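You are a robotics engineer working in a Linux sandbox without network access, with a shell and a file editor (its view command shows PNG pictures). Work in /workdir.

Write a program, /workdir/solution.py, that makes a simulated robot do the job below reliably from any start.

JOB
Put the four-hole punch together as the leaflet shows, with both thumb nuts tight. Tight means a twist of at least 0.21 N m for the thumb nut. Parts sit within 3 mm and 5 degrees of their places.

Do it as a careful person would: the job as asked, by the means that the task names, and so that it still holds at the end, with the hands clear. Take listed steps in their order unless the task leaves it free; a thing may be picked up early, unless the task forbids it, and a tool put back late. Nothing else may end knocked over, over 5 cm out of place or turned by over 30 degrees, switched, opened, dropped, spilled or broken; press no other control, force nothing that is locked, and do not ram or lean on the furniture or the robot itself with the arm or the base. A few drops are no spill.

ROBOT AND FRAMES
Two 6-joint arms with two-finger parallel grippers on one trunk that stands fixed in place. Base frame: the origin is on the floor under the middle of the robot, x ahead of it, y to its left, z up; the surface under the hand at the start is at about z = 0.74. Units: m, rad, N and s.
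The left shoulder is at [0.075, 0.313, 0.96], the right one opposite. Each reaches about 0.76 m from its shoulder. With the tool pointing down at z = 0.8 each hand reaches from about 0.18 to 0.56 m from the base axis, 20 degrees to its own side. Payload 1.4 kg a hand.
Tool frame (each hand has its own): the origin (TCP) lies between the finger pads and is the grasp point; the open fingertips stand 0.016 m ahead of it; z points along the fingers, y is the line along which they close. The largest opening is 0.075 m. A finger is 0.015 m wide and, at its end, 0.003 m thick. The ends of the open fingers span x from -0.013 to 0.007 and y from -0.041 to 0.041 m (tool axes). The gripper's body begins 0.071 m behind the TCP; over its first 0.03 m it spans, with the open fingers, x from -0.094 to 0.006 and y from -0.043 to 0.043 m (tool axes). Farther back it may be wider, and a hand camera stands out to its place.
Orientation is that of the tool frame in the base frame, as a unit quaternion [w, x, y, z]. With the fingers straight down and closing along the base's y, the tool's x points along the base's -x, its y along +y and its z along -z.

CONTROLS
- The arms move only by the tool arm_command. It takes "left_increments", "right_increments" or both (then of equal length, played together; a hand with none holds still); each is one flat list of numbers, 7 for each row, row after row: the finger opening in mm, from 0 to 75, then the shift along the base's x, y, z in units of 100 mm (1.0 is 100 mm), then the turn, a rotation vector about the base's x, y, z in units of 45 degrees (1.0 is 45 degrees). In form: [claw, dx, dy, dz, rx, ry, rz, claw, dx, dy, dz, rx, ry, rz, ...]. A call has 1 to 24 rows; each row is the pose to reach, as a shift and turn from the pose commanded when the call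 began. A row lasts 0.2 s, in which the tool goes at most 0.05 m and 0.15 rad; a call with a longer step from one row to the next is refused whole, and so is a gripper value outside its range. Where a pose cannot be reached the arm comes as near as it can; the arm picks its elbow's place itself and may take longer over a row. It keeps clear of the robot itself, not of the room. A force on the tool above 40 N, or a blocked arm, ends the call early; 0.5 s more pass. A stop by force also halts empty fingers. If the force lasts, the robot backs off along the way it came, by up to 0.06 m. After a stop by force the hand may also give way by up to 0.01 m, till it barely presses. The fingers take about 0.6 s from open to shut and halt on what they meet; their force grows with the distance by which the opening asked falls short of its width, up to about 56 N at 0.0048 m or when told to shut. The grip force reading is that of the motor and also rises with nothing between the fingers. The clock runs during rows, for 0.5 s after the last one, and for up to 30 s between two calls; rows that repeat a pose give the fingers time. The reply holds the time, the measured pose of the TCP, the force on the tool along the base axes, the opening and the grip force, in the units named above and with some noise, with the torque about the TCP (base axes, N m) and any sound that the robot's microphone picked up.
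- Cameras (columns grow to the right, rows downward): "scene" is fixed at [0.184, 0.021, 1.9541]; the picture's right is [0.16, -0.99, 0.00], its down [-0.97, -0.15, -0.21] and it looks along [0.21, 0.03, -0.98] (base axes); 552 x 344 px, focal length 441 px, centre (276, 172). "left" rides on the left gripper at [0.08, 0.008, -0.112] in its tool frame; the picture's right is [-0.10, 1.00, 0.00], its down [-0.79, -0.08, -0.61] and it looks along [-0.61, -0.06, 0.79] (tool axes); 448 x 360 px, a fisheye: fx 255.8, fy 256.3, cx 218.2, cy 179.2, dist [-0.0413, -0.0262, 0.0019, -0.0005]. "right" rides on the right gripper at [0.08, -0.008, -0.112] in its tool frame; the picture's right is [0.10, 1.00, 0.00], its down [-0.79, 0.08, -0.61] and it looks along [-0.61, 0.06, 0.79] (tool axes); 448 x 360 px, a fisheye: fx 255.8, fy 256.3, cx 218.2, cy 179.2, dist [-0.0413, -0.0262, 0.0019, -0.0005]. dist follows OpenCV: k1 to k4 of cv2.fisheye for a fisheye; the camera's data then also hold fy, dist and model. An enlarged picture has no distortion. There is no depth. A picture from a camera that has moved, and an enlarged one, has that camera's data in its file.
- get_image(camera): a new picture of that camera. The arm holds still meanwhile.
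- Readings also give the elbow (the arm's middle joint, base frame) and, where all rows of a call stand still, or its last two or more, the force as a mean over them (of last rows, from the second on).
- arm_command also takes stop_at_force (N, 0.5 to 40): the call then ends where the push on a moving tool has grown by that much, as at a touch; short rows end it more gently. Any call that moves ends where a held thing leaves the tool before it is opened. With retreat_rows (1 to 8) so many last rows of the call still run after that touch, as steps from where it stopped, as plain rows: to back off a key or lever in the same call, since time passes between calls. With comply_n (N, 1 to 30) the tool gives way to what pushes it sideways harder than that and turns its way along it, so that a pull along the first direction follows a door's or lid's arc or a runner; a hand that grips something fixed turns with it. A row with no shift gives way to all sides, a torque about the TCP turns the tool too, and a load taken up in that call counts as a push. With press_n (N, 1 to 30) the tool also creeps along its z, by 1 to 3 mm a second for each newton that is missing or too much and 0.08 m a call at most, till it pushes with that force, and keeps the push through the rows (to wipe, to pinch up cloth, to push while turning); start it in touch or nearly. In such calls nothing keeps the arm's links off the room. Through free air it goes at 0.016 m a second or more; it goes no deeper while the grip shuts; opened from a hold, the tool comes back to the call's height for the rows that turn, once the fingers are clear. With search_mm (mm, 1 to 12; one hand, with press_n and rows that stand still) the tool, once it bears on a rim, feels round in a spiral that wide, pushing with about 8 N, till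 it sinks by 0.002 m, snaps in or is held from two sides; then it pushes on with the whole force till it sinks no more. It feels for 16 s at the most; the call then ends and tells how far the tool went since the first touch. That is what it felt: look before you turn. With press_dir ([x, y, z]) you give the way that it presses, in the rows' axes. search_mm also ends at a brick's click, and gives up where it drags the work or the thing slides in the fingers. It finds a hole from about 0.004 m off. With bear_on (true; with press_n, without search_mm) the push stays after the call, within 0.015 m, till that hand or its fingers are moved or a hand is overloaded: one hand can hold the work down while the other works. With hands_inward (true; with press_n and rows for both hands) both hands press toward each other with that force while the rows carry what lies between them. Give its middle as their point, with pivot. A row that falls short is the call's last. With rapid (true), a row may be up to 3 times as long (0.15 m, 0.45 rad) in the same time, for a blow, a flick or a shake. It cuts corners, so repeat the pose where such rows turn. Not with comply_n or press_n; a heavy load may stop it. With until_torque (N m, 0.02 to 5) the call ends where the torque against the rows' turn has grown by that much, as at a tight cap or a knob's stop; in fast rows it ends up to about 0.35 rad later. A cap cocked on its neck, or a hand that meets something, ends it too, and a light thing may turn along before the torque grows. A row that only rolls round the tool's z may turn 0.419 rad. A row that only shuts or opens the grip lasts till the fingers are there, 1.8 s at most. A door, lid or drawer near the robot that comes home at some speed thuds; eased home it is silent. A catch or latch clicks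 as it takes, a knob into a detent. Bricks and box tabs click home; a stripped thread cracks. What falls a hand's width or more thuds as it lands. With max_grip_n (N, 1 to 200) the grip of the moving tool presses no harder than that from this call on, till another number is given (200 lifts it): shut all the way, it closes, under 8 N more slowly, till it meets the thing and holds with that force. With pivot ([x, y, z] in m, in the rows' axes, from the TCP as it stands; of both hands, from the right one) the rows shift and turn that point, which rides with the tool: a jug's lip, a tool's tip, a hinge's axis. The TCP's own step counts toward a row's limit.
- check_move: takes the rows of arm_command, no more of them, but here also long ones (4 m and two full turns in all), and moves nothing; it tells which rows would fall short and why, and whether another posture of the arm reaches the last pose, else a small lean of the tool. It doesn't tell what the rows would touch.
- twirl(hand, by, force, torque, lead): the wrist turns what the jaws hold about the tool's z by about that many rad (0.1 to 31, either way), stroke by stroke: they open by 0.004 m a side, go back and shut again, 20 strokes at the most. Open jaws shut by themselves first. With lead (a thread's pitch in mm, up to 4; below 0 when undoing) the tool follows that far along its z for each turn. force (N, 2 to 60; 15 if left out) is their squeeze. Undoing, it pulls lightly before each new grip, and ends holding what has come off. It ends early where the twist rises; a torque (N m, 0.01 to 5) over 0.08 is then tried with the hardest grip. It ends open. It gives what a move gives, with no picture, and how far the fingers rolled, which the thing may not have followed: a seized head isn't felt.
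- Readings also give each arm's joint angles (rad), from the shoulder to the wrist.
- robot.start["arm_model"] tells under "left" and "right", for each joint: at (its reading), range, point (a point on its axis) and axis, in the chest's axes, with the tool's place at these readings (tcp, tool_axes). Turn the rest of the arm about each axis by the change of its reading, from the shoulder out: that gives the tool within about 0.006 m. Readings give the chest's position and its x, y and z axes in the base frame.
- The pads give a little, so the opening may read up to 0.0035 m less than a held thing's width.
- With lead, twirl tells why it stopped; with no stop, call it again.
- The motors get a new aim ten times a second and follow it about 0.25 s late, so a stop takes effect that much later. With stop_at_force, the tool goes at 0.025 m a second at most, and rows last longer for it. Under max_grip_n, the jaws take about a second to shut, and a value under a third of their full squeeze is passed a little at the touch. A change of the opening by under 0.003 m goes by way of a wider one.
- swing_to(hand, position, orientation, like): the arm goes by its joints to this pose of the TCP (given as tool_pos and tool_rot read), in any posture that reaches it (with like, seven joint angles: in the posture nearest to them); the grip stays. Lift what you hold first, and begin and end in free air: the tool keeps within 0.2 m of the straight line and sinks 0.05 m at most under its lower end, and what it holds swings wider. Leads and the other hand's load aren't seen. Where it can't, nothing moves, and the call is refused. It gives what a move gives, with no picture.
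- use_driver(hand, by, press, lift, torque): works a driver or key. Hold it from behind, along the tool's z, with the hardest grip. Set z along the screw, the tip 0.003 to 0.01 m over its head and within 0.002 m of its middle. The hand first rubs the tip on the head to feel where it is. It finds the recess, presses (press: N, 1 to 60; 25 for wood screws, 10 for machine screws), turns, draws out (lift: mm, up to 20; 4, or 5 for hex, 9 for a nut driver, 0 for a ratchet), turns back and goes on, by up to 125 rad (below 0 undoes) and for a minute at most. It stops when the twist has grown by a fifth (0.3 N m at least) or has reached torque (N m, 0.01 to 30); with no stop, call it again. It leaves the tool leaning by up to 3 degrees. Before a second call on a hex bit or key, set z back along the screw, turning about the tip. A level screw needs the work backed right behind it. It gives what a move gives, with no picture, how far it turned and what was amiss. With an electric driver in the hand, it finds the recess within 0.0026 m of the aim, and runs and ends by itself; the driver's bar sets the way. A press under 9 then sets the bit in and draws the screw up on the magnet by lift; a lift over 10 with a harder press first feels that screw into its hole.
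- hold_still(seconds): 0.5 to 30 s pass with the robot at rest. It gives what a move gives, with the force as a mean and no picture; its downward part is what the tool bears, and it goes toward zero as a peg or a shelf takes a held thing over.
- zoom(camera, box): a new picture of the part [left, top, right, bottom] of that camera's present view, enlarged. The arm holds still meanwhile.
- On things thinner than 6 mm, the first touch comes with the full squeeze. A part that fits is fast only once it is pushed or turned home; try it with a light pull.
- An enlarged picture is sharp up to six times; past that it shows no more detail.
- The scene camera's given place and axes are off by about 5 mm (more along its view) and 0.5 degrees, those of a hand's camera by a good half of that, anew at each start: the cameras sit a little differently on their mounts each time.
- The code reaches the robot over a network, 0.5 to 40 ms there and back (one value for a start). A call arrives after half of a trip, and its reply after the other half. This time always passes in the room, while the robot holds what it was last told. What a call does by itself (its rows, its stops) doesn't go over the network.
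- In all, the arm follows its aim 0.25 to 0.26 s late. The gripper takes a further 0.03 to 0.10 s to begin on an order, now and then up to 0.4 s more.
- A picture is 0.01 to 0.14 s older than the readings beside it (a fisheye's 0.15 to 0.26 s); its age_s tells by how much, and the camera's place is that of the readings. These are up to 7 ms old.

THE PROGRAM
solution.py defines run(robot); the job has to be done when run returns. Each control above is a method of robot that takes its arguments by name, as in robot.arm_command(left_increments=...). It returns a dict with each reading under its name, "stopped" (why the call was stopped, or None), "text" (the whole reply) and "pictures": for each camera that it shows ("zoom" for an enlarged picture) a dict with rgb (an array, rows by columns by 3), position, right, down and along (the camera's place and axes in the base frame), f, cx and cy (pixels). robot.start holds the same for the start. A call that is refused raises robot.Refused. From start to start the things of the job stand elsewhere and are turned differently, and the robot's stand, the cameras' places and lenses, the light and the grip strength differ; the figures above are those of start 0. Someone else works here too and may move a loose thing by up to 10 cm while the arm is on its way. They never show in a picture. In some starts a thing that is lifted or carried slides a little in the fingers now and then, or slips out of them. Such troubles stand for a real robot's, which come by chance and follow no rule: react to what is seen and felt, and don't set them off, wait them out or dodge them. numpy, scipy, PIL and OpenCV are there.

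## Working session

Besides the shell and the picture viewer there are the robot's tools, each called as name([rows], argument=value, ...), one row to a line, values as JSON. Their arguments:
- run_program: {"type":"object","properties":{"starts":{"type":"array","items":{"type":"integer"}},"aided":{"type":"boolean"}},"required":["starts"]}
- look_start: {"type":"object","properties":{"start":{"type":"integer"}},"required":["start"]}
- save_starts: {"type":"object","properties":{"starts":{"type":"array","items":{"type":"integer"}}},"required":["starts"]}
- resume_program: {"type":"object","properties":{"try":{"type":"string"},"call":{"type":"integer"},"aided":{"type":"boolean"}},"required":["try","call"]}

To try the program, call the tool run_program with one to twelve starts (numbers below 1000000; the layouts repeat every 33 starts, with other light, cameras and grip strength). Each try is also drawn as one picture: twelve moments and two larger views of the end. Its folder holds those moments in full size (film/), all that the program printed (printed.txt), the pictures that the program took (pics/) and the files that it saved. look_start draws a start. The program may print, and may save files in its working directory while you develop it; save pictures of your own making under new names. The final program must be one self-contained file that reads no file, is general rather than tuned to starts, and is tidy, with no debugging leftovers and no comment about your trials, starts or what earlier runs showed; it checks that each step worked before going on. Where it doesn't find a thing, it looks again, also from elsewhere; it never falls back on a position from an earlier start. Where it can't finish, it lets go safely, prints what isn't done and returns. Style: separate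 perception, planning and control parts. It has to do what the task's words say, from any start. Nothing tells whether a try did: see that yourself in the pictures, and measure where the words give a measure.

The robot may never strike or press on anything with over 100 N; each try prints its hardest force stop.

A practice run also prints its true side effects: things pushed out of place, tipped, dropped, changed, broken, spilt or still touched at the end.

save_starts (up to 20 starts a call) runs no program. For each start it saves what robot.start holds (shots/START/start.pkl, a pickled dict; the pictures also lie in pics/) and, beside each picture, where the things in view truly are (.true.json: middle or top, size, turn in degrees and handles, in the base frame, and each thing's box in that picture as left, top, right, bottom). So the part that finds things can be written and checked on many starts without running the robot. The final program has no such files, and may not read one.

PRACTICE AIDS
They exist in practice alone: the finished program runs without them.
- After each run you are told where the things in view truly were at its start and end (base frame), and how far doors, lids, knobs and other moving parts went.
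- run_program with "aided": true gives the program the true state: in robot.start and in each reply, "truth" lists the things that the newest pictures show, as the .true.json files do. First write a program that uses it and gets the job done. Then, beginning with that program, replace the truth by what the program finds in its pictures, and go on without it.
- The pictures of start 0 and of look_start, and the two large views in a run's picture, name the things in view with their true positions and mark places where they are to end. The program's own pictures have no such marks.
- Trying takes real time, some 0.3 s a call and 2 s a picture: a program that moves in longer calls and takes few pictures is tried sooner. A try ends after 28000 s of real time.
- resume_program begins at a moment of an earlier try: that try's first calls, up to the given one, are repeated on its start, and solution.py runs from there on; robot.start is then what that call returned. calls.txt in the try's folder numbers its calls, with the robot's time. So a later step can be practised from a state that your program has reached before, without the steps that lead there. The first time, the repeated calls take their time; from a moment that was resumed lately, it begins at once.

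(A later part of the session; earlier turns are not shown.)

```bash
cd /workdir; cat src/g_arm.py
```

```text
from f_plan import *  #DBG


# =============================================================================
# Control: one arm
# =============================================================================

class Setback(Exception):
    """Something went wrong that another try may put right."""


class Stopped(Setback):
    """The robot ended a move early."""


def picture_pose(picture):
    """The pose of a picture's camera as the robot gives it."""
    left, _, right = np.linalg.svd(np.array([picture["right"], picture["down"], picture["along"]], float).T)
    return pose(left @ right, picture["position"])


class Arm:
    """Moves one arm by true poses, and takes pictures with its camera."""

    ROW_SHIFT, ROW_TURN, ROWS = 45 * MM, 0.13, 24
    DITHER = np.array([0.6, 0.7, -0.8, 1.0, 0.8, 0.8])
    FULL_GRIP = 200
    SLACK = np.array([0.0055, 0.0065, 0.0065, 0.008, 0.008, 0.006])
    STIFFNESS = np.array([80.0, 80.0, 80.0, 10.0, 10.0, 10.0])

    def __init__(self, robot, side):
        self.robot, self.side = robot, side
        self.reply = robot.start
        self.lens = robot.start["pictures"][side]
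        self.kinematics = Kinematics(robot.start["arm_model"][side], robot.start["chest position"])
        self.given_mount = inverse(self.read) @ picture_pose(self.lens)
        self.model = ArmModel(self.kinematics, self.given_mount)
        self.outward = np.sign(self.kinematics.shoulder[1])
        self.rest = pose(tool_rotation(1.45 * self.outward, 0), [0.1, 0.6 * self.outward, 1.0])
        self.aim, self.goal, self.grip = self.read, self.tool, OPEN
        self.burden, self.trim = 0.0, np.zeros(6)

    def reading(self, name):
        return self.reply[f"{self.side}_{name}"]

    @property
    def read(self):
        rotation = Rotation.from_quat(self.reading("tool_rot"), scalar_first=True)
        return pose(rotation.as_matrix(), self.reading("tool_pos"))

    @property
    def tool(self):
        return self.model.true(self.read)

    @property
    def opening(self):
        return self.reading("gripper_width")

    # -- moving ---------------------------------------------------------------

    def aims(self, tools, push=np.zeros(3), extra=0.0):
        """What to command so that the soft joints stand at true tool poses and exert a push.

        The extra is added to the joints' angles.
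        """
        postures = self.model.posture(tools)
        torques = self.kinematics.jacobian(postures)[..., 3:] @ (push + self.burden * UP)[..., None]
        return self.kinematics.forward(postures + torques[..., 0] / self.STIFFNESS + self.trim + extra)

    def play(self, aims, goal, grip=None, **options):
        """Run rows through aims that lead to a true pose."""
        self.grip = self.grip if grip is None else grip
        for first in range(0, len(aims), self.ROWS):
            chunk = np.asarray(aims[first:first + self.ROWS])
            twists = twist_between(self.aim, chunk)
            rows = np.c_[np.full(len(chunk), self.grip / MM), twists[:, 3:] * 10, twists[:, :3] * 4 / np.pi]
            self.reply = self.robot.arm_command(**{f"{self.side}_increments": rows.ravel().tolist()}, **options)
            if self.reply["stopped"]:
                self.aim, self.goal = self.read, self.tool
                raise Stopped(f"the {self.side} arm was stopped: {self.reply['stopped']}")
            self.aim = chunk[-1]
        self.goal = goal

    def swing(self, goal):
        """Go by the joints to a true pose; this also tells the robot afresh where the aim is."""
        aim = self.aims(goal)
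        quaternion = Rotation.from_matrix(aim[:3, :3]).as_quat(scalar_first=True)
        self.reply = self.robot.swing_to(hand=self.side, position=aim[:3, 3].tolist(), orientation=quaternion.tolist(),
                                         like=self.kinematics.readings(self.model.posture(goal)).tolist())
        self.aim, self.goal = aim, goal

    def paced(self, path, speed):
        """Rows along a dense path of aims that start and end gently."""
        path = np.concatenate([self.aim[None], path])
        twists = twist_between(path[:-1], path[1:])
        step = min(self.ROW_SHIFT, 0.2 * speed)
        cost = np.maximum(np.linalg.norm(twists[:, 3:], axis=1) / step,
                          np.linalg.norm(twists[:, :3], axis=1) / self.ROW_TURN)
        way = np.r_[0, np.cumsum(cost + 1e-9)]
        pace = np.ones(int(np.ceil(way[-1])) + 1)
        pace[[0, -1]] = 0.5
        marks = np.cumsum(pace) / pace.sum() * way[-1]
        index = np.clip(np.searchsorted(way, marks) - 1, 0, len(twists) - 1)
        part = (marks - way[index]) / (way[index + 1] - way[index])
        return twisted(path[index], twists[index] * part[:, None])

    def follow(self, path, speed=0.15, grip=None, settle=False, press=0.0, **options):
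        """Move along a dense path of true poses, pressing down with a force, and come to rest.

        To settle, every joint is rocked ever less about its aim, so that friction leaves it there.
        """
        rocking = 0.015 * np.repeat((-1.0) ** np.arange(8) * np.linspace(1, 0.25, 8), 2) if settle else [0.0]
        rest = self.aims(path[-1], -press * UP, np.outer(np.r_[rocking, 0.0], self.DITHER))
        self.play(np.concatenate([self.paced(self.aims(path, -press * UP), speed), rest]), path[-1], grip, **options)

    def glide(self, goal, speed=0.08, **options):
        """Move straight to a true pose."""
        self.follow(line(self.goal, goal), speed, **options)

    def rise(self, height, speed=0.08, **options):
        self.glide(raised(self.goal, height), speed, **options)

    def trace(self, tools, pushes=np.zeros(3), **options):
        """Go through true poses, one in each row, aiming ahead by what the joints' friction keeps back."""
        postures = self.model.posture(np.concatenate([self.goal[None], tools]))
        lead = self.SLACK * np.clip(np.gradient(postures, axis=0)[1:] / 5e-4, -1, 1)
        aims = self.aims(tools, pushes, lead)
        self.play(np.concatenate([aims, aims[-1:]]), tools[-1], **options)

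    def land(self, goal, speed=0.04, press=0.0):
        """Move straight and closely to a true pose nearby, ending with a push."""
        twist = twist_between(self.goal, goal)
        rows = 2 + int(max(np.linalg.norm(twist[3:]) / (0.2 * speed), np.linalg.norm(twist[:3]) / 0.05))
        parts = np.arange(1, rows + 1)[:, None] / rows
        self.trace(twisted(self.goal, parts * twist), -press * parts ** 3 * UP)

    def travel(self, goal, relief, load=None, **options):
        """Go over everything on the table to a true pose; the load is a part at its pose in the tool frame."""
        points = [Gripper.finger_skin(OPEN), Gripper.body_skin(self.model.mount)]
        if load:
            points.append(carry(load.place, load.shape.skin))
        path = route(self.model, relief, self.goal, goal, np.vstack(points))
        self.follow(path, 0.17 if load else 0.22, **options)

    def park(self, relief):
        if np.linalg.norm(self.goal[:3, 3] - self.rest[:3, 3]) > 0.08:
            self.travel(self.rest, relief)

    def pause(self, seconds=0.5):
        self.reply = self.robot.hold_still(seconds=seconds)

    def set_grip(self, grip, **options):
        self.play([self.aim], self.goal, grip, **options)

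    def balance(self):
        """Make up for what a load still draws the settled joints off their aim."""
        miss = self.model.posture(self.goal) - self.kinematics.backward(self.read)
        log('balance', miss * 1e3, 'weight', self.burden + miss[1:4] * self.STIFFNESS[1:4] / self.kinematics.jacobian(self.model.posture(self.goal))[1:4, 5])  #DBG
        self.trim = self.trim + miss.clip(-0.05, 0.05)

    def feel(self, touch, pivot, radius, press, drag, swing=0.0, rows=47):
        """Rub a held part on its seat in a widening spiral, so that it drops in.

        The tool pose of the first touch is given; the part also swings about the upright through the pivot.
        The push leans ahead by the drag that the rubbing is expected to meet.
        """
        row = np.arange(rows)
        size = np.clip(np.minimum((row + 1) / (rows - 4), (rows - 2 - row) / 3), 0, 1)
        shifts = radius * size[:, None] * about(2, row * 2 * np.pi / 9)[..., 0]
        turns = shift(pivot) @ pose(about(2, swing * size * np.sin(row * 2 * np.pi / 5.6))) @ shift(-pivot)
        drags = drag * unit(np.gradient(shifts, axis=0)) * (size > 0)[:, None]
        self.trace(shift(shifts) @ turns @ touch, drags - press * UP)

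    def wiggle(self, goal, press=0.0):
        """Move slowly to a true pose in small level circles, so that a sliding part doesn't bind."""
        twist = twist_between(self.goal, goal)
        rows = 4 + int(np.linalg.norm(twist[3:]) / (1.3 * MM))
        row = np.arange(1, rows + 1)
        circles = 1.0 * MM * about(2, row * np.pi / 2.5)[..., 0] * (row < rows - 1)[:, None]
        self.trace(shift(circles) @ twisted(self.goal, row[:, None] / rows * twist), -press * UP)

    def release(self, opening):
        """Take all strain off the joints where they stand, and open the fingers."""
        self.burden, self.trim = 0.0, np.zeros(6)
        self.glide(self.tool, 0.05)
        self.set_grip(opening, max_grip_n=self.FULL_GRIP)

    # -- looking --------------------------------------------------------------

    def zoom(self, box):
        return self.robot.zoom(camera=self.side, box=[float(edge) for edge in box])["pictures"]["zoom"]

    def shoot(self, boxes):
        pictures = [self.zoom(box) for box in boxes]
        read = picture_pose(pictures[-1]) @ inverse(self.given_mount)
        return Shot(self.model, self.kinematics.backward(read), self.opening, pictures)

    def box_around(self, point, width):
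        """The square of the fisheye picture that takes in so wide a field around a point."""
        x, y, z = carry(inverse(self.tool @ self.model.mount), point)
        angle = min(np.arctan2(np.hypot(x, y), z), 1.2)
        bent = angle * np.polyval(np.r_[self.lens["dist"][::-1], 1], angle ** 2)
        middle = np.array([self.lens["cx"], self.lens["cy"]]) + self.lens["f"] * bent * unit(np.array([x, y]))
        size = np.array(np.shape(self.lens["rgb"])[1::-1])
        half = np.clip(self.lens["f"] * np.arctan2(width / 2, np.linalg.norm([x, y, z])), 38, 140)
        middle = np.clip(middle, half, size - half)
        return np.r_[middle - half, middle + half]

    def look(self, point, width):
        return self.shoot([self.box_around(point, width)])

    def pose_at(self, bearing, radius, height, yaw, pitch):
        """A tool pose given from the shoulder, with angles counted toward the arm's own side."""
        x, y, _ = self.kinematics.shoulder + radius * about(2, self.outward * bearing)[:, 0]
        return pose(tool_rotation(self.outward * (bearing + yaw), pitch), [x, y, height])
```

```bash
cd /workdir; cat src/i_handling.py src/y_job.py src/h_scene.py
```

```text
from h_scene import *  #DBG


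# =============================================================================
# The job: taking a part up and fitting it
# =============================================================================

@dataclass(frozen=True)
class Step:
    """A step of the leaflet: where along the base its parts go, and how high their lower faces then lie.

    A part first meets its seat at the depth above that, and is lined up by the bar of the given kind.
    """

    kind: Kind
    spots: tuple
    level: float
    depth: float
    bar: Kind

    def seat(self, bar, spot):
        """A seat's pose, given the pose of the bar."""
        return bar @ shift([spot * MM, 0, self.level - (38 * MM if self.bar is GUIDE else 0)])


STEPS = (Step(DIE, HOLES, 9 * MM, 7 * MM, BASE), Step(BED, (0,), 16 * MM, 49 * MM, BASE),
         Step(COLLAR, STUDS, 26 * MM, 39 * MM, BASE), Step(GUIDE, (0,), 38 * MM, 27 * MM, BASE),
         Step(NUT, STUDS, 54 * MM, 11 * MM, BASE), Step(SPRING, HOLES, 51 * MM, 3 * MM, GUIDE),
         Step(PIN, HOLES, 40 * MM, 11 * MM, GUIDE), Step(HANDLE, (0,), 82 * MM, 7 * MM, GUIDE))


class Missing(Setback):
    """A part isn't where it was thought to be."""


class Handling:
    """One arm's dealings with one part, from taking it up to letting it go."""

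    def __init__(self, scene, arm, thing):
        self.scene, self.arm, self.thing, self.kind = scene, arm, thing, thing.kind
        self.others = scene.besides(thing)
        self.relief = Relief(self.others)
        self.held = self.origin = None

    @property
    def carried(self):
        """The held part where it now is."""
        return Thing(self.kind, self.arm.tool @ self.held.place)

    @property
    def holding(self):
        return self.arm.grip == 0 and -6 * MM < self.arm.opening - self.kind.width < 1.5 * MM

    def opening_at(self, tool):
        return opening_for(self.arm.model, self.relief, tool, self.kind)

    def approach(self, tool):
        """Look at the part on the way down to a grasp, and return the grasp for where it truly is."""
        arm, thing = self.arm, self.thing
        width = 75 * MM if self.kind.small else 0.4
        arm.travel(raised(tool, 0.1), Relief(self.scene.things), grip=OPEN)
        shots = [arm.look(thing.middle, width)]
        arm.glide(raised(tool, HOVER), 0.12)
        shots.append(arm.look(thing.middle, width))
        keep('pre', shots, kind=self.kind.name, place=thing.place)  #DBG
        place = (small_part_closely if self.kind.small else bar_closely)(views_of(shots), thing, self.others)
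        show('pre', views_of(shots), [Thing(self.kind, thing.place if place is None else place)])  #DBG
        if place is None:
            raise Missing(f"the {self.kind.name} has gone from its place")
        motion = place @ inverse(thing.place)
        log(' delta', twist_between(thing.place, place) * 1e3, truth_near(Thing(self.kind, place)))  #DBG
        thing.place = place
        if np.linalg.norm(turn_vector(motion)) > 0.2:
            raise Setback(f"the {self.kind.name} lies differently")
        return motion @ tool

    def take(self, tool):
        """Grip the part and lift it."""
        arm = self.arm
        opening = self.opening_at(tool)
        tool = self.approach(tool)
        arm.glide(raised(tool, 25 * MM), settle=True, grip=opening)
        arm.land(tool, 0.05)
        arm.set_grip(0)
        log(' closed', arm.opening, arm.reading('gripper_force'), 'miss', twist_between(arm.tool, tool) * 1e3)  #DBG
        if not self.holding:
            raise Setback(f"the fingers missed the {self.kind.name}")
        self.held = Thing(self.kind, inverse(arm.tool) @ self.thing.place)
        self.held.place[1, 3] -= self.held.bulk[1]
        self.origin = Station(self.thing.place, SLANT_STEP)
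        arm.burden = self.kind.weight
        arm.rise(30 * MM)

    def look_in_hand(self):
        """See how the part sits in the fingers."""
        width = 2.2 * max(self.kind.width, 0.6 * self.kind.shape.height) + 10 * MM if self.kind.small else 0.3
        shot = self.arm.look(self.carried.middle, width)
        keep('held', [shot], kind=self.kind.name, place=self.held.place)  #DBG
        fit = pose_in_hand(shot, self.held)
        log(' held', self.held.middle * 1e3, twist_between(self.held.place, fit.place) * 1e3, '%.2f' % fit.share, truth_near(Thing(self.kind, shot.tool @ fit.place)))  #DBG
        if fit.share > 0.4:
            self.held.place = fit.place

    def tool_for(self, station):
        tool = setting_down(self.arm.model, self.relief, self.held, station)
        if tool is None:
            raise Setback(f"the {self.kind.name} can't be put down as it is held")
        return tool

    def bring(self, tool):
        """Carry the part to a tool pose."""
        self.arm.travel(tool, self.relief, self.held, settle=not self.kind.small)
        if not self.kind.small:
            self.arm.balance()

    def let_go(self):
        self.thing.place = self.carried.place
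        self.arm.release(self.opening_at(self.arm.goal))
        self.held = None
        self.arm.rise(HOVER)

    def put_aside(self, station):
        """Set the part down on the table."""
        self.bring(raised(self.tool_for(station), 25 * MM))
        self.look_in_hand()
        tool = self.tool_for(station)
        self.arm.glide(raised(tool, 8 * MM), settle=self.kind is PIN)
        self.arm.land(raised(tool, -2 * MM), 0.025, 1.0)
        self.let_go()
        self.thing.place = raised(self.thing.place, Thing(self.kind, station.place).corners[:, 2].min()
                                  - self.thing.corners[:, 2].min())

    def give_up(self):
        """Put the part back if it is still held, and lift the empty hand."""
        arm = self.arm
        if self.held and self.holding:
            arm.rise(50 * MM, 0.04)
            self.put_aside(self.origin)
            return
        if self.held:
            log(' lost at', self.carried.middle * 1e3, 'from', self.thing.middle * 1e3, 'opening', arm.opening)  #DBG
        arm.release(max(arm.grip, self.kind.width + 8 * MM))
        arm.rise(max(0, TABLE + 0.12 - arm.goal[2, 3]))


class Fitting:
    """Brings a held part onto its seat."""

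    # Radius, push and drag of the rubbing in each try.
    RUBS = ((5 * MM, 3.0, 1.5), (6 * MM, 3.5, 2.2), (4 * MM, 3.0, 0.8), (8 * MM, 3.5, 2.0), (6 * MM, 4.5, 3.5))

    def __init__(self, handling, step, spot):
        self.handling, self.step, self.spot = handling, step, spot
        self.arm, self.kind = handling.arm, handling.kind
        bar = handling.scene.all(step.bar)[0]
        snug = DIE if step.bar is BASE else PIN
        marks = [thing for thing in handling.others if thing.seated and thing.kind is snug]
        offsets = [carry(inverse(bar.place), mark.place[:3, 3]) for mark in marks]
        self.bar = Thing(replace(bar.kind, shape=bar.shape.with_copies(snug.shape, offsets)), bar.place)
        self.punch = [thing for thing in handling.others
                      if (thing.seated or thing.kind is BASE) and thing not in marks + [bar]]

    @property
    def seat(self):
        return self.step.seat(self.bar.place, self.spot)

    @property
    def clear(self):
        """The height over the seat at which the part is clear of everything."""
        return 37 * MM if self.kind is PIN else self.step.depth

    def look_at_bar(self, point, width, reach, hiding):
        """See where the bar that carries the seat lies from here."""
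        shot = self.arm.look(point, width)
        spread = [0.005, 0.005, 1.5 * reach, reach, reach, 0.002]
        keep('ref', [shot], kind=self.kind.name, place=self.bar.place, hiding=[(t.kind.name, t.place) for t in hiding])  #DBG
        fit = locate(shot.views(), self.bar.shape, self.bar.place, spread, reach, self.punch + hiding)
        show('ref', shot.views(), [Thing(self.bar.kind, fit.place)] + self.punch + hiding, '%.2f' % fit.share)  #DBG
        log(' ref %.2f %.0f' % (fit.share, fit.length * 1e3), twist_between(self.seat, self.step.seat(fit.place, self.spot)) * 1e3, 'sd', np.sqrt(np.diag(np.linalg.inv(fit.information + np.diag(1 / np.square(spread))))) * 1e3)  #DBG
        if fit.share > 0.5:
            self.bar.place = fit.place
        return shot if fit.share > 0.5 else None

    def seated_pose(self, now):
        """The part's pose on its seat that takes the least turn from a present one."""
        if not self.kind.small:
            return min(self.seat @ symmetries(self.kind), key=lambda place: np.abs(twist_between(place, now)).sum())
        flipped = now[2, 2] < 0
        upright = rotation_onto(now[:3, 2], -UP if flipped else UP) @ now[:3, :3]
        return pose(upright, self.seat[:3, 3] + flipped * self.kind.shape.height * UP)

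    def tool(self):
        """The tool pose that puts the part on its seat."""
        held = self.handling.held.place
        return self.seated_pose(self.arm.goal @ held) @ inverse(held)

    def heights(self, part):
        """How far the part's two ends are above its seat."""
        ends = carry(part.place, part.shape.middle + np.outer(STUDS, [not self.kind.small, 0, 0]) * MM)
        return ends[:, 2] - self.seat[2, 3] - part.shape.middle[2]

    def gaps(self):
        """How far the held part's ends still are above its seat; a bar may have swung in the fingers."""
        if not self.kind.small:
            self.handling.look_in_hand()
        log('  gap', self.heights(self.handling.carried) * 1e3, rel(self.arm, self.tool(), self.handling.held), self.arm.reading('wrist_force'))  #DBG
        return self.heights(self.handling.carried)

    def arrive(self):
        """Bring the part over its seat; a bar, which would hide it, stops beside it first."""
        handling, seat = self.handling, self.seat
        hover = raised(handling.tool_for(Station(seat)), self.clear + 20 * MM)
        if self.kind.small:
            handling.bring(hover)
            return
        aside = -0.11 * np.sign(seat[0, 1]) * seat[:3, 1]
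        handling.bring(shift(aside) @ hover)
        if not self.look_at_bar(seat[:3, 3] + 0.1 * aside, 0.3, 8 * MM, [handling.carried]):
            raise Setback("the punch isn't seen")
        self.arm.glide(raised(self.tool(), self.clear + 15 * MM), 0.12)

    def line_up(self):
        self.handling.look_in_hand()
        point, carried = self.seat[:3, 3] + self.step.depth * UP, self.handling.carried
        if self.kind.small:
            if not self.look_at_bar(point, 0.16, 7 * MM, [carried]):
                raise Setback("the punch isn't seen")
        elif self.kind is not BED:
            self.look_at_bar(point, 0.3, 1.5 * MM, [carried])

    def below(self, height):
        """The tool pose straight under or over the present one that has the part so high over its seat."""
        tool, held = self.tool(), self.handling.held
        drift = self.handling.carried.middle - carry(tool @ held.place, held.shape.middle)
        return shift(np.r_[drift[:2], height]) @ tool

    def find_way_in(self):
        """Lower the part, and rub it about until it drops into its seat."""
        arm, depth = self.arm, self.step.depth
        entered = max(depth - 4 * MM, depth / 2)
        for radius, press, drag in self.RUBS:
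            self.line_up()
            touch = raised(self.tool(), depth)
            if self.kind is PIN:
                arm.glide(raised(touch, self.clear - depth + 6 * MM))
            arm.glide(raised(touch, 6 * MM), settle=True)
            log('  settled', rel(arm, self.tool(), self.handling.held))  #DBG
            arm.land(raised(touch, -6 * MM), 0.02, 1.0)
            if self.gaps().max() < entered:
                return
            arm.feel(touch, self.handling.carried.middle, radius, press, drag, 0 if self.kind.small else 0.03)
            arm.land(self.below(depth - 6 * MM), 0.02, 1.0)
            if self.gaps().max() < entered:
                return
            arm.glide(self.below(self.clear + 20 * MM))
        raise Setback(f"the {self.kind.name} doesn't go into its seat")

    def push_home(self):
        """Take the part the rest of its way; a bar only for as long as it stays level."""
        if self.kind.small:
            self.arm.land(self.below(-2 * MM), 0.04, 2.0)
            self.gaps()  #DBG
            return
        gaps = self.heights(self.handling.carried)
        for _ in range(4):
            if gaps.min() < 2 * MM or np.ptp(gaps) > 14 * MM:
                break
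            self.arm.wiggle(self.below(max(gaps.mean() - 18 * MM, -2 * MM)), 0.5)
            gaps = self.gaps()

    def look_at_part(self):
        """The part as it lies after it was let go; None if it isn't seen near its seat."""
        part = Thing(self.kind, self.handling.thing.place)
        shot = self.look_at_bar(part.middle, 0.13 if self.kind.small else 0.35, 2.5 * MM, [part])
        if not shot:
            return None
        views, others, seat = shot.views(), self.punch + [self.bar], self.seated_pose(part.place)
        if self.kind.small:
            fit = locate(views, part.shape, seat, [0.03] * 3 + [0.003, 0.003, 0.0005], 4 * MM, others)
        else:
            ends = grid(*[np.arange(0, self.step.depth + 4 * MM, 2.5 * MM)] * 2)
            twists = np.c_[np.outer(-np.diff(ends) / np.ptp(STUDS) / MM, seat[:3, 1]), np.outer(ends.mean(1), UP)]
            scores = edge_scores(views, part.shape, seat, twists, 2 * MM, others)
            fit = max((refine(views, part.shape, twisted(seat, twist), [0.03] * 3 + [0.002, 0.002, 0.003], 2 * MM, others)
                       for twist in twists[np.argsort(-scores)[:3]]), key=lambda fit: fit.share)
        show('done', views, [Thing(self.kind, fit.place)], '%.2f' % fit.share)  #DBG
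        log(' done %.2f' % fit.share, twist_between(seat, fit.place) * 1e3, self.heights(Thing(self.kind, fit.place)) * 1e3, truth_near(Thing(self.kind, fit.place)))  #DBG
        return Thing(self.kind, fit.place) if fit.share > 0.5 else None

    def push_down(self, part):
        """Push the higher end of a bar that sticks on the studs down with the shut fingers."""
        arm, lookout = self.arm, self.arm.goal
        spot = [80 * MM * (-1, 1)[self.heights(part).argmax()], 0, part.shape.boxes[0, 2, 1]]
        relief = Relief(self.handling.others + [part])
        tool = pressing(arm.model, relief, carry(part.place, spot))
        if tool is not None:
            arm.travel(raised(tool, 15 * MM), relief, grip=0)
            arm.land(raised(tool, -self.heights(part).max() - 5 * MM), 0.03, 3.0)
            log('  pushed', twist_between(tool, arm.tool) * 1e3, arm.reading('wrist_force'))  #DBG
            arm.glide(raised(tool, 25 * MM))
            arm.glide(lookout, grip=OPEN)

    def check(self):
        """Whether the part lies on its seat; a bar that sticks on the way is helped down."""
        part = self.look_at_part()
        for _ in range(3 if self.kind in (BED, GUIDE) else 0):
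            if part and self.heights(part).max() > 2.5 * MM:
                self.push_down(part)
                part = self.look_at_part()
        return part

    def fit(self):
        self.arrive()
        self.find_way_in()
        self.push_home()
        self.handling.let_go()
from j_nuts import *  #DBG


# =============================================================================
# The job: the leaflet's steps
# =============================================================================

class Job:
    """Works through the steps, and tries again after a setback."""

    SETBACKS = 5

    def __init__(self, scene):
        self.scene = scene
        self.handling = None

    def choose(self, step, goals):
        """The loose part that is the easiest to bring to a goal, and its first move."""
        scene, choices = self.scene, []
        for thing in scene.all(step.kind):
            if not thing.seated:
                planner = Planner([arm.model for arm in scene.arms], thing, scene.besides(thing), scene.bare)
                choices += [(move, thing) for move in [planner.first_move(goals)] if move]
        if not choices:
            raise Missing(f"no {step.kind.name} can be reached")
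        return min(choices, key=lambda choice: choice[0].cost)

    def move_one(self, step, spots):
        """Bring one part nearer to a free seat; return its spot once the part sits there."""
        scene, self.handling = self.scene, None
        goals = [Station(step.seat(scene.all(step.bar)[0].place, spot), final=True) for spot in spots]
        move, thing = self.choose(step, goals)
        arm = scene.clear_for(move.model)
        log('PICK', step.kind.name, arm.side, thing.middle * 1e3, 'tilt %.0f' % np.degrees(thing.tilt), 'cost %.1f' % move.cost, 'pitch %.0f' % np.degrees(np.arccos(-move.tool[2, 2])), 'final', move.station.final)  #DBG
        self.handling = Handling(scene, arm, thing)
        self.handling.take(move.tool)
        if not move.station.final:
            return self.handling.put_aside(move.station)
        spot = spots[[goal is move.station for goal in goals].index(True)]
        fitting = (Screwing if step.kind is NUT else Fitting)(self.handling, step, spot)
        fitting.fit()
        fitting.check()
        thing.place, thing.seated = move.station.place, True
        return spot

    def recover(self, step, setback):
        """Empty the hand after a setback, and look for the part if it has gone."""
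        handling = self.handling
        if handling is None:
            if not self.scene.search(step.kind, self.scene.base.middle):
                raise Unfinished(setback)
            return
        handling.give_up()
        if isinstance(setback, Missing):
            self.scene.things.remove(handling.thing)
            self.scene.search(step.kind, handling.thing.middle)

    def carry_out(self, step):
        spots, setbacks = list(step.spots), 0
        while spots:
            try:
                spot = self.move_one(step, spots)
                if spot is not None:
                    spots.remove(spot)
                    setbacks = 0
            except Setback as setback:
                log('SETBACK', setback)  #DBG
                setbacks += 1
                self.recover(step, setback)
                if setbacks > self.SETBACKS:
                    raise Unfinished(setback) from setback
from g_arm import *  #DBG


# =============================================================================
# The job: what lies where
# =============================================================================

class Unfinished(Exception):
    """The job can't be carried on."""


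class Scene:
    """Keeps track of the things on the table by looking at them with the hands' cameras."""

    # Bearing, radius, height, yaw and pitch of the poses from which an arm surveys its half of the table.
    VIEWPOINTS = ((0.9, 0.24, 0.9, -1.2, 0.2), (0.7, 0.24, 0.94, -0.6, 0.1), (0.5, 0.4, 0.94, -1.2, -0.1),
                  (0.5, 0.48, 0.9, -1.2, 0.3), (0.3, 0.52, 0.94, -0.6, 0.5), (0.3, 0.48, 0.94, 1.2, 0.5),
                  (0.3, 0.36, 0.94, 0.9, 0.1), (-0.2, 0.36, 0.9, 1.2, 0.2), (-0.2, 0.52, 0.94, 0.3, 0.5),
                  (-0.2, 0.44, 0.94, -1.2, 0.1), (-0.5, 0.48, 0.94, -0.9, 0.4), (-0.8, 0.32, 0.98, 0.9, -0.1))
    TILES = ((30, 30, 230, 230), (206, 30, 406, 230))

    def __init__(self, arms):
        self.arms = arms
        self.things = [Thing(TRUNK, on_table(0, 0, 0))]
        self.bare = None

    def all(self, *kinds):
        return [thing for thing in self.things if thing.kind in kinds]

    def besides(self, *things):
        return [thing for thing in self.things if thing not in things]

    @property
    def base(self):
        return self.all(BASE)[0]

    def first_shots(self, arm):
        """Survey an arm's half of the table, and find its camera's mount and its wrist's offsets."""
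        shots, mounted = [], False
        for viewpoint in self.VIEWPOINTS:
            arm.swing(arm.pose_at(*viewpoint))
            if not mounted:
                arm.set_grip(55 * MM)
                arm.pause()
                mounted = fit_mount(arm.look(arm.tool[:3, 3], 90 * MM))
                arm.set_grip(OPEN)
            arm.pause()
            shots.append(arm.shoot(self.TILES))
        arm.swing(arm.rest)
        arm.model.table = table_colour(views_of(shots))
        align_wrist(arm.model, shots)
        return shots

    def survey(self):
        """Find everything, and the arms' errors with it."""
        for arm in self.arms:
            arm.swing(arm.rest)
        shots = [shot for arm in self.arms for shot in self.first_shots(arm)]
        self.things += find_bars([arm.model for arm in self.arms], shots, self.things)
        self.things += find_racks(shots, self.things)
        self.things += filter(None, [find_leaflet(shots, self.things)])
        self.bare = bare_table(shots)
        self.things += find_small_parts(shots, self.things, {kind: kind.count for kind in SMALL_PARTS})
        for t in self.things: log('thing', t.kind.name, t.middle * 1e3, 'yaw %.0f tilt %.0f' % (np.degrees(yaw_of(t.place)), np.degrees(t.tilt)))  #DBG
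        for a in self.arms: log('errors', a.model.errors * 1e3)  #DBG

    def clear_for(self, model):
        """Take the other arm out of the way of the one with this model, and return the latter."""
        arm, other = self.arms if self.arms[0].model is model else self.arms[::-1]
        other.park(Relief(self.things))
        return arm

    def look_round(self, arm):
        """Survey an arm's half of the table again."""
        shots = []
        self.clear_for(arm.model)
        arm.travel(arm.pose_at(*self.VIEWPOINTS[0]), Relief(self.things), grip=OPEN)
        for viewpoint in self.VIEWPOINTS:
            arm.swing(arm.pose_at(*viewpoint))
            arm.pause()
            shots.append(arm.shoot(self.TILES))
        return shots

    def missing(self):
        """How many of each kind of part are not accounted for."""
        counts = {kind: kind.count - len(self.all(kind)) for kind in BARS + SMALL_PARTS}
        return {kind: count for kind, count in counts.items() if count}

    def search(self, kind, near):
        """Look for missing parts until one of a kind turns up, first with the arm nearest to a point."""
        shots, before = [], len(self.all(kind))
        for arm in sorted(self.arms, key=lambda arm: -arm.outward * near[1]):
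            shots += self.look_round(arm)
            keep('search', shots, things=[(t.kind.name, t.place, t.seated) for t in self.things]); DBG['n'] += 1  #DBG
            for bar in BARS:
                if bar in self.missing():
                    self.things += filter(None, [find_bar(shots, bar, self.things)])
            self.things += find_small_parts(shots, self.things, self.missing())
            if len(self.all(kind)) > before:
                log('found', kind.name, self.all(kind)[-1].middle * 1e3, 'tilt %.0f' % np.degrees(self.all(kind)[-1].tilt))  #DBG
                return True
        return False
```

```bash
cd /workdir; for s in 9 5; do echo == $s; grep -n "nut" runs/029_start$s/log.txt | grep -v thing | cut -c1-250 | sed -e 's/force \[[^]]*\]//' | tail -48; done
```

```text
== 9
213:  652   38  372   nut seen 0.11 [ 7.2  0.7  0.1 -0.  -0.  11.6]
214:  659   38  374   nut stroke open 0.0 grip 16.5 moment [-0.08, 0.06, 0.03]  lag [-4.8  4.  -6.5  8.2  5.3  0. ] Mz -0.50 tcp [ 3.  12.5 26. ] yaw 90.8
216:  667   38  379   nut seen 0.06 [ 0.  -7.1 -0.2 -0.  -0.   1. ]
217:  673   38  381   nut stroke open 0.0 grip 0.0 moment [-0.03, -0.04, 0.05]  lag [ -7.5   8.3 -13.4  10.2   5.1  -0.1] Mz -0.96 tcp [ 1.8 13.9 26.2] yaw 91.0
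219:  681   38  386   nut seen 0.11 [11.4 -1.5  0.1 -0.1 -0.   1.1]
220:  688   38  388   nut stroke open 0.0 grip 0.1 moment [0.01, -0.05, 0.02]  lag [-5.8  4.7 -9.4  7.   8.8  0.8] Mz -0.66 tcp [ 2.1 12.4 26.3] yaw 90.9
222:  695   39  393   nut seen 0.10 [ 3.   2.4  0.1  0.  -0.   1.1]
223:  702   39  395   nut stroke open 1.0 grip 0.0 moment [-0.03, -0.06, 0.03]  lag [-3.1  1.8 -1.4  1.9  4.  -6.8] Mz -0.22 tcp [ 2.5 12.3 26.4] yaw 91.3
225:  710   39  400   nut seen 0.11 [12.7  7.3  0.4 -0.   0.  11.5]
226:  716   39  402   nut stroke open 0.0 grip 9.7 moment [-0.01, -0.07, 0.03]  lag [ -6.    7.  -11.1   7.2   5.8   1.9] Mz -0.78 tcp [ 1.8 13.  26.3] yaw 90.9
228:  724   39  407   nut seen 0.11 [ 3.2  8.8  0.3  0.   0.  11.6]
229:  730   39  409   nut stroke open 0.0 grip 14.0 moment [0.01, -0.06, 0.05]  lag [ -2.9   7.  -10.5   6.3   2.3  -0.1] Mz -0.74 tcp [ 1.8 12.  26.6] yaw 90.8
231:  738   39  414   nut seen 0.09 [-16.4   0.2  -0.2   0.   -0.    1.1]
232:  745   39  416   nut stroke open 0.0 grip 20.6 moment [-0.01, -0.03, 0.07]  lag [ -6.8   7.  -12.   10.2   8.5  -4.8] Mz -0.93 tcp [ 2.2 12.8 26.4] yaw 91.3
234:  752   39  421   nut seen 0.11 [10.5 -1.2  0.1 -0.1 -0.   1.1]
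235:  759   39  423   nut stroke open 0.2 grip 14.5 moment [0.03, -0.05, 0.03]  lag [-3.2  5.3 -6.7  2.5  6.5 -6.3] Mz -0.57 tcp [ 1.6 11.4 27.2] yaw 91.3
237:  766   39  428   nut seen 0.11 [ 8.5  0.2  0.1 -0.  -0.   1.1]
238:  773   39  430   nut stroke open 0.0 grip 16.9 moment [-0.05, 0.05, 0.04]  lag [-2.4  4.3 -4.7  4.5  3.1 -5.1] Mz -0.44 tcp [ 2.4 12.4 26.6] yaw 91.1
240:  781   39  435   nut seen 0.12 [16.1 -4.3  0.1 -0.1 -0.   1. ]
241:  788   39  437   nut stroke open 0.0 grip 14.5 moment [-0.01, -0.07, 0.03]  lag [ -5.1   8.1 -11.3   7.5   6.2  -2.2] Mz -0.86 tcp [ 2.  12.1 26.7] yaw 91.0
243:  795   39  442   nut seen 0.11 [-22.1 -11.3  -0.6  -0.   -0.    1.1]
244:  799   39  444   nut gripped open 0.0 grip 12.9 moment [0.03, 0.01, -0.01]  lag [ 1.   0.9 -2.  -3.4 -5.4 -8.6] Mz 0.01 tcp [ 5.3 -8.8 27. ] yaw -58.9
245:  800   39  445   nut slow 1 open 0.0 grip 13.2 moment [-0.03, 0.05, -0.02]  lag [-0.4 -5.8 -5.4  1.  -1.6 -4.5] Mz 0.05 tcp [ 3.9 -9.2 23.3] yaw -60.7
246:  801   39  446   nut slow 2 open 0.0 grip 12.7 moment [0.0, 0.03, 0.02]  lag [ 0.8 -7.5 -6.1  0.5 -0.8 -7.2] Mz 0.01 tcp [ 3.3 -9.9 22.5] yaw -62.1
247:  802   39  447   nut slow 3 open 0.0 grip 12.5 moment [0.01, 0.01, 0.0]  lag [ -1.4 -10.2   1.1  -6.5   3.5  -7.8] Mz -0.45 tcp [ 3.2 -9.8 22.9] yaw -63.5
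248:  802   39  448   nut slow 4 open 0.0 grip 12.7 moment [-0.02, 0.04, -0.03]  lag [-0.8 -4.5 -7.8  3.9  2.5 -4.8] Mz 0.20 tcp [  3.3 -10.1  23. ] yaw -64.9
249:  803   39  449   nut slow 5 open 0.0 grip 12.1 moment [0.02, 0.01, -0.01]  lag [-1.6 -8.1 -2.6 -0.   5.9 -8.1] Mz -0.19 tcp [  3.4 -10.4  22.7] yaw -66.1
250:  804   39  450   nut slow 6 open 0.0 grip 13.1 moment [0.0, 0.04, 0.02]  lag [-3.7 -8.5 -1.7 -0.9  0.8 -6.7] Mz -0.23 tcp [ 2.9 -8.8 22.9] yaw -67.6
251:  805   39  451   nut slow 7 open 0.0 grip 12.7 moment [0.0, 0.02, -0.02]  lag [ -2.1 -10.2   2.8  -5.2   3.5  -3.7] Mz -0.48 tcp [  2.8 -10.1  23.2] yaw -69.3
252:  806   39  452   nut slow 8 open 0.0 grip 13.1 moment [-0.01, 0.0, 0.04]  lag [-1.6 -3.7 -7.3  3.7  4.3 -2.6] Mz 0.22 tcp [  2.3 -10.5  23.4] yaw -70.7
253:  807   39  453   nut slow 9 open 0.0 grip 13.1 moment [-0.02, -0.01, 0.0]  lag [-2.1 -7.7 -0.8 -3.5  5.7 -7.6] Mz -0.28 tcp [  2.1 -10.6  23.3] yaw -71.9
254:  808   39  454   nut slow 10 open 0.0 grip 12.9 moment [-0.03, 0.01, -0.02]  lag [ -0.5 -11.7   8.3  -8.4   1.9  -6.7] Mz -0.81 tcp [  3.2 -10.7  23.9] yaw -73.5
255:  809   39  455   nut slow 11 open 0.0 grip 13.3 moment [-0.02, 0.0, 0.03]  lag [ -0.9 -12.2   5.4  -7.4   1.4  -8.3] Mz -0.70 tcp [  2.1 -10.6  23.1] yaw -74.9
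256:  810   39  456   nut slow 12 open 0.0 grip 13.3 moment [-0.04, 0.01, 0.0]  lag [ -1.4 -13.3   7.1  -8.2   2.1  -6.3] Mz -0.78 tcp [  2.  -10.6  23. ] yaw -76.4
257:  811   39  457   nut slow 13 open 0.0 grip 13.0 moment [0.02, -0.06, 0.03]  lag [ -2.4  -4.9  -5.4   0.3   5.4 -10.1] Mz -0.00 tcp [  0.9 -10.8  23.3] yaw -77.4
258:  812   39  458   nut slow 14 open 0.0 grip 13.5 moment [-0.04, -0.01, 0.04]  lag [ -2.8 -10.8   4.   -4.2   4.7  -5.6] Mz -0.54 tcp [  1.6 -10.5  23.2] yaw -79.2
259:  813   39  459   nut slow 15 open 0.0 grip 12.8 moment [0.04, 0.02, 0.01]  lag [  0.4 -10.3   2.9  -4.6  -2.4  -9.4] Mz -0.53 tcp [  1.3 -10.8  23.4] yaw -80.5
260:  814   39  460   nut slow 16 open 0.0 grip 12.7 moment [-0.03, 0.0, -0.03]  lag [  0.5 -11.2   2.1  -3.7  -2.   -9.8] Mz -0.51 tcp [  0.9 -11.   22.8] yaw -82.0
261:  815   39  461   nut slow 17 open 0.0 grip 13.0 moment [-0.01, 0.03, 0.03]  lag [ -0.3 -10.   -0.3  -1.2  -2.9  -8.7] Mz -0.34 tcp [  0.4 -10.6  22.8] yaw -83.4
262:  816   39  462   nut slow 18 open 0.0 grip 12.8 moment [-0.02, 0.04, 0.05]  lag [  0.   -7.7   2.4  -7.6  -2.9 -10.9] Mz -0.48 tcp [ -0.  -10.8  24.3] yaw -84.8
263:  817   39  463   nut slow 19 open 0.0 grip 12.9 moment [0.01, -0.02, -0.01]  lag [ 1.6 -6.9  2.4 -5.7 -2.7 -7.5] Mz -0.40 tcp [  0.2 -11.4  24.6] yaw -86.4
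264:  818   39  464   nut slow 20 open 0.0 grip 12.9 moment [0.03, 0.01, 0.01]  lag [ 0.7 -7.2 -1.7 -1.6 -5.3 -8.2] Mz -0.21 tcp [ -0.6 -10.7  23.7] yaw -87.8
265:  819   39  465   nut slow 21 open 0.0 grip 13.2 moment [-0.03, 0.05, 0.07]  lag [-1.5 -8.7  1.3 -1.6 -3.7 -7.1] Mz -0.36 tcp [ -0.2 -10.   23.7] yaw -89.1
266:  820   39  466   nut slow 22 open 0.0 grip 12.8 moment [0.02, 0.01, 0.04]  lag [ 1.6 -8.8  1.5 -3.2 -7.3 -9.1] Mz -0.41 tcp [ -0.6 -10.8  23.9] yaw -90.6
267:  820   39  467   nut slow 23 open 0.0 grip 12.8 moment [0.03, 0.02, 0.01]  lag [-0.2 -6.4  0.4 -0.7 -2.5 -8. ] Mz -0.26 tcp [ -0.4 -10.8  24.4] yaw -91.9
268:  821   39  468   nut slow 24 open 0.0 grip 12.7 moment [0.0, 0.01, 0.04]  lag [  2.6  -8.9   1.9  -3.4  -7.7 -14.4] Mz -0.49 tcp [ -0.8 -11.1  23.9] yaw -93.2
270:  825   40  472   nut seen 0.16 [-19.2 -26.   -1.2  -0.4   0.1   5.2]
273:  825   40  473 CHECKPOINT thumb_nut call 473
== 5
18:   66   20  108 blob 0.76 [328. 364.   6.] 4 OK spring t0 365 c0.75 e0.66 | thumb nut t180 2 c-0.08 e0.41 | thumb nut t0 -109 c-0.08 e0.31
21:   66   22  108 blob 0.74 [646. 430.   6.] 4 OK spring t0 359 c0.69 e0.68 | thumb nut t180 43 c-0.04 e0.42 | thumb nut t0 -24 c-0.03 e0.33
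30:   66   27  108 blob 0.66 [ 427. -368.   23.] 4 OK thumb nut t0 764 c0.86 e0.57 | thumb nut t180 672 c0.89 e0.45
137:  322   31  227 PICK thumb nut right [ 286.2 -310.7  747.2] tilt 0 cost 0.9 pitch 0 final True
144:  346   32  239   nut settled open 26.2 grip 53.1 moment [0.0, -0.02, 0.01]  lag [ 0.6 -3.7 -3.3  2.4 -0.4 -0.3] Mz -0.02 tcp [ 2.5 -3.  37.6] yaw -40.0
145:  347   32  240   nut landed open 26.2 grip 53.3 moment [0.06, 0.11, 0.01]  lag [ 1.2  9.7 10.6 -6.9  0.6 -2.8] Mz 0.05 tcp [ 2.3 -2.5 28.7] yaw -39.9
146:  355   32  242   nut turned 18 open 26.3 grip 53.2 moment [-0.15, 0.26, 0.0]  lag [  3.5   0.5  10.4  -2.  -10.2  -0.6] Mz -0.26 tcp [-0.1  3.4 28. ] yaw 84.8
147:  357   32  243   nut pulled open 26.3 grip 52.9 moment [0.11, -0.03, -0.01]  lag [  4.5 -18.  -11.6  19.   -5.7  -5.1] Mz -0.01 tcp [-0.6  3.3 28.2] yaw 84.8
149:  365   32  249   nut seen 0.75 [ -1.4 -20.   -0.1  -0.2  -0.1   6.4]
150:  371   32  251   nut stroke open 27.2 grip 13.4 moment [-0.07, 0.15, 0.03]  lag [-0.8 -6.9  6.  -1.1 -1.5 -5. ] Mz -0.30 tcp [ 1.   4.5 22.2] yaw 85.1
152:  379   32  256   nut seen 0.76 [ -7.1 -26.2  -0.1  -0.2   0.    6.7]
153:  385   32  258   nut stroke open 27.4 grip 14.1 moment [0.08, -0.04, 0.09]  lag [  1.1 -10.8   6.   -2.8   0.9  -6.9] Mz -0.38 tcp [ 0.   3.5 21.3] yaw 85.1
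155:  393   32  263   nut seen 0.71 [-12.  -33.4  -0.1  -0.3   0.1   6.3]
156:  399   32  265   nut stroke open 26.8 grip 13.6 moment [-0.04, 0.13, 0.09]  lag [ 2.3 -8.6  3.8  1.7  1.2 -5.2] Mz -0.28 tcp [ 0.8  3.2 22.2] yaw 85.0
158:  406   32  270   nut seen 0.74 [-14.2 -32.   -0.1  -0.3   0.1   5.6]
159:  412   32  272   nut stroke open 25.5 grip 14.8 moment [-0.04, -0.04, 0.08]  lag [  2.6 -11.8   7.6  -2.3  -1.7  -5.6] Mz -0.43 tcp [ 0.5  3.7 22.1] yaw 85.0
161:  420   32  277   nut seen 0.76 [-13.7 -33.5  -0.1  -0.3   0.2   4.9]
162:  426   32  279   nut stroke open 25.9 grip 9.8 moment [-0.02, -0.1, 0.07]  lag [-2.4 -9.3  3.4  1.9  3.8 -2. ] Mz -0.22 tcp [ 0.1  4.7 22.2] yaw 85.1
164:  433   33  284   nut seen 0.76 [-14.3 -34.2  -0.2  -0.3   0.2   4.2]
165:  439   33  286   nut stroke open 25.6 grip 9.2 moment [-0.08, -0.1, 0.04]  lag [ 1.  -6.7  8.2 -2.5 -4.1 -9.5] Mz -0.41 tcp [ 0.7  5.  24.5] yaw 85.3
167:  447   33  291   nut seen 0.73 [-18.7 -31.4  -0.   -0.3   0.2   3.4]
168:  453   33  293   nut stroke open 25.6 grip 9.9 moment [-0.08, 0.2, 0.07]  lag [  4.9  -7.7   3.    5.4  -4.8 -10.6] Mz -0.30 tcp [ 1.6  3.5 22.9] yaw 85.1
170:  461   33  298   nut seen 0.70 [-17.3 -31.3  -0.1  -0.2   0.2   2.6]
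171:  466   33  300   nut stroke open 25.4 grip 14.9 moment [-0.1, 0.07, 0.11]  lag [ 3.  -7.8  5.8 -1.  -3.3 -8.7] Mz -0.36 tcp [ 0.8  4.3 23.3] yaw 85.1
173:  474   33  305   nut seen 0.74 [-20.8 -28.2   0.1  -0.3   0.2   1.9]
175:  479   33  307   nut stopped open 26.3 grip 13.0 moment [0.0, -0.06, 0.0]  lag [0. 0. 0. 0. 0. 0.] Mz 0.00 tcp [-5.9 -2.6 23.7] yaw -163.1
177:  485   33  312   nut seen 0.71 [-20.1 -31.8   0.   -0.3   0.3   1.6]
179:  488   33  314   nut stopped open 25.7 grip 14.7 moment [0.0, -0.08, -0.03]  lag [0. 0. 0. 0. 0. 0.] Mz 0.00 tcp [-0.3  2.6 24.1] yaw -75.1
181:  493   33  319   nut seen 0.79 [-18.6 -33.6  -0.   -0.4   0.2   1.6]
182:  496   33  321   nut gripped open 26.6 grip 51.8 moment [-0.14, 0.13, 0.0]  lag [  3.5  -1.4 -13.6  18.8   3.1   5.9] Mz -0.17 tcp [ 3.  -3.3 22.6] yaw -40.7
183:  497   33  322   nut slow 1 open 26.6 grip 51.4 moment [-0.15, 0.09, 0.11]  lag [  3.8   2.1 -19.7  21.7   3.1 -16.8] Mz -0.54 tcp [ 2.9 -3.2 22.6] yaw -40.9
184:  498   33  323   nut slow 2 open 26.6 grip 51.4 moment [-0.17, 0.15, 0.19]  lag [  3.6   5.5 -25.7  24.6   3.  -33.4] Mz -0.85 tcp [ 2.6 -3.1 22.6] yaw -41.3
185:  499   33  324   nut slow 3 open 26.6 grip 52.0 moment [-0.01, -0.07, 0.2]  lag [  4.2   3.5 -21.9  20.6   2.6 -33.7] Mz -0.77 tcp [ 2.8 -3.3 22.5] yaw -42.8
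186:  500   33  325   nut slow 4 open 26.6 grip 51.7 moment [0.1, -0.21, 0.19]  lag [  4.1  -1.2 -13.5  11.9   1.7 -26.5] Mz -0.51 tcp [ 2.6 -3.3 22.5] yaw -44.6
187:  501   33  326   nut slow 5 open 26.6 grip 51.9 moment [-0.15, 0.19, 0.21]  lag [  1.2   0.6 -15.6  14.    3.1 -31.4] Mz -0.61 tcp [ 2.4 -2.3 22.8] yaw -45.6
188:  502   33  327   nut slow 6 open 26.6 grip 51.9 moment [0.08, -0.22, 0.29]  lag [  1.5  -0.1 -14.6  12.7   4.1 -30.7] Mz -0.58 tcp [ 2.4 -2.7 22.8] yaw -47.1
189:  503   33  328   nut slow 7 open 26.6 grip 52.1 moment [-0.19, 0.34, 0.27]  lag [  2.2   3.5 -20.3  16.8   2.8 -41.1] Mz -0.83 tcp [ 2.4 -2.8 22.9] yaw -48.0
190:  504   33  329   nut slow 8 open 26.6 grip 52.4 moment [-0.08, 0.13, 0.35]  lag [  1.9   4.3 -21.9  16.5   3.8 -41.7] Mz -0.88 tcp [ 2.  -3.2 22.9] yaw -49.4
191:  504   33  330   nut slow 9 open 26.6 grip 52.0 moment [0.04, -0.09, 0.35]  lag [  1.9   4.7 -22.2  17.    3.6 -38.8] Mz -0.86 tcp [ 2.  -3.3 23. ] yaw -51.0
192:  505   33  331   nut slow 10 open 26.6 grip 51.7 moment [-0.09, -0.01, 0.35]  lag [  3.5   5.2 -23.3  16.9   1.9 -47.6] Mz -0.97 tcp [ 2.1 -3.7 22.9] yaw -52.0
193:  506   33  332   nut slow 11 open 26.7 grip 51.5 moment [-0.13, 0.3, 0.34]  lag [  1.3   3.6 -19.9  14.    2.8 -46.3] Mz -0.88 tcp [ 2.  -2.9 23. ] yaw -53.4
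194:  507   33  333   nut slow 12 open 26.7 grip 51.6 moment [-0.01, -0.1, 0.39]  lag [  2.7   5.7 -24.9  17.4   2.7 -52.1] Mz -1.06 tcp [ 2.  -3.7 22.7] yaw -54.5
195:  508   33  334   nut slow 13 open 26.7 grip 52.1 moment [0.15, -0.26, 0.39]  lag [  2.4   2.2 -18.8  11.    2.9 -48.2] Mz -0.87 tcp [ 1.8 -3.8 22.7] yaw -56.2
196:  509   33  335   nut slow 14 open 26.5 grip 52.3 moment [-0.05, 0.21, 0.37]  lag [  1.    1.6 -17.6   9.3   3.7 -49.4] Mz -0.85 tcp [ 1.6 -3.5 22.8] yaw -57.5
197:  510   33  336   nut slow 15 open 26.5 grip 52.3 moment [0.03, 0.16, 0.43]  lag [  1.4   3.9 -20.7  12.2   2.5 -54.3] Mz -0.98 tcp [ 1.7 -3.5 23. ] yaw -58.6
198:  511   33  337   nut slow 16 open 26.5 grip 52.3 moment [-0.06, 0.1, 0.45]  lag [  0.6   2.9 -19.6  11.    3.3 -51.6] Mz -0.93 tcp [ 1.5 -3.4 22.8] yaw -60.2
200:  515   33  341   nut seen 0.59 [-17.4 -48.9  -0.1  -0.5  -0.    3.5]
203:  515   33  342 CHECKPOINT thumb_nut call 342
```

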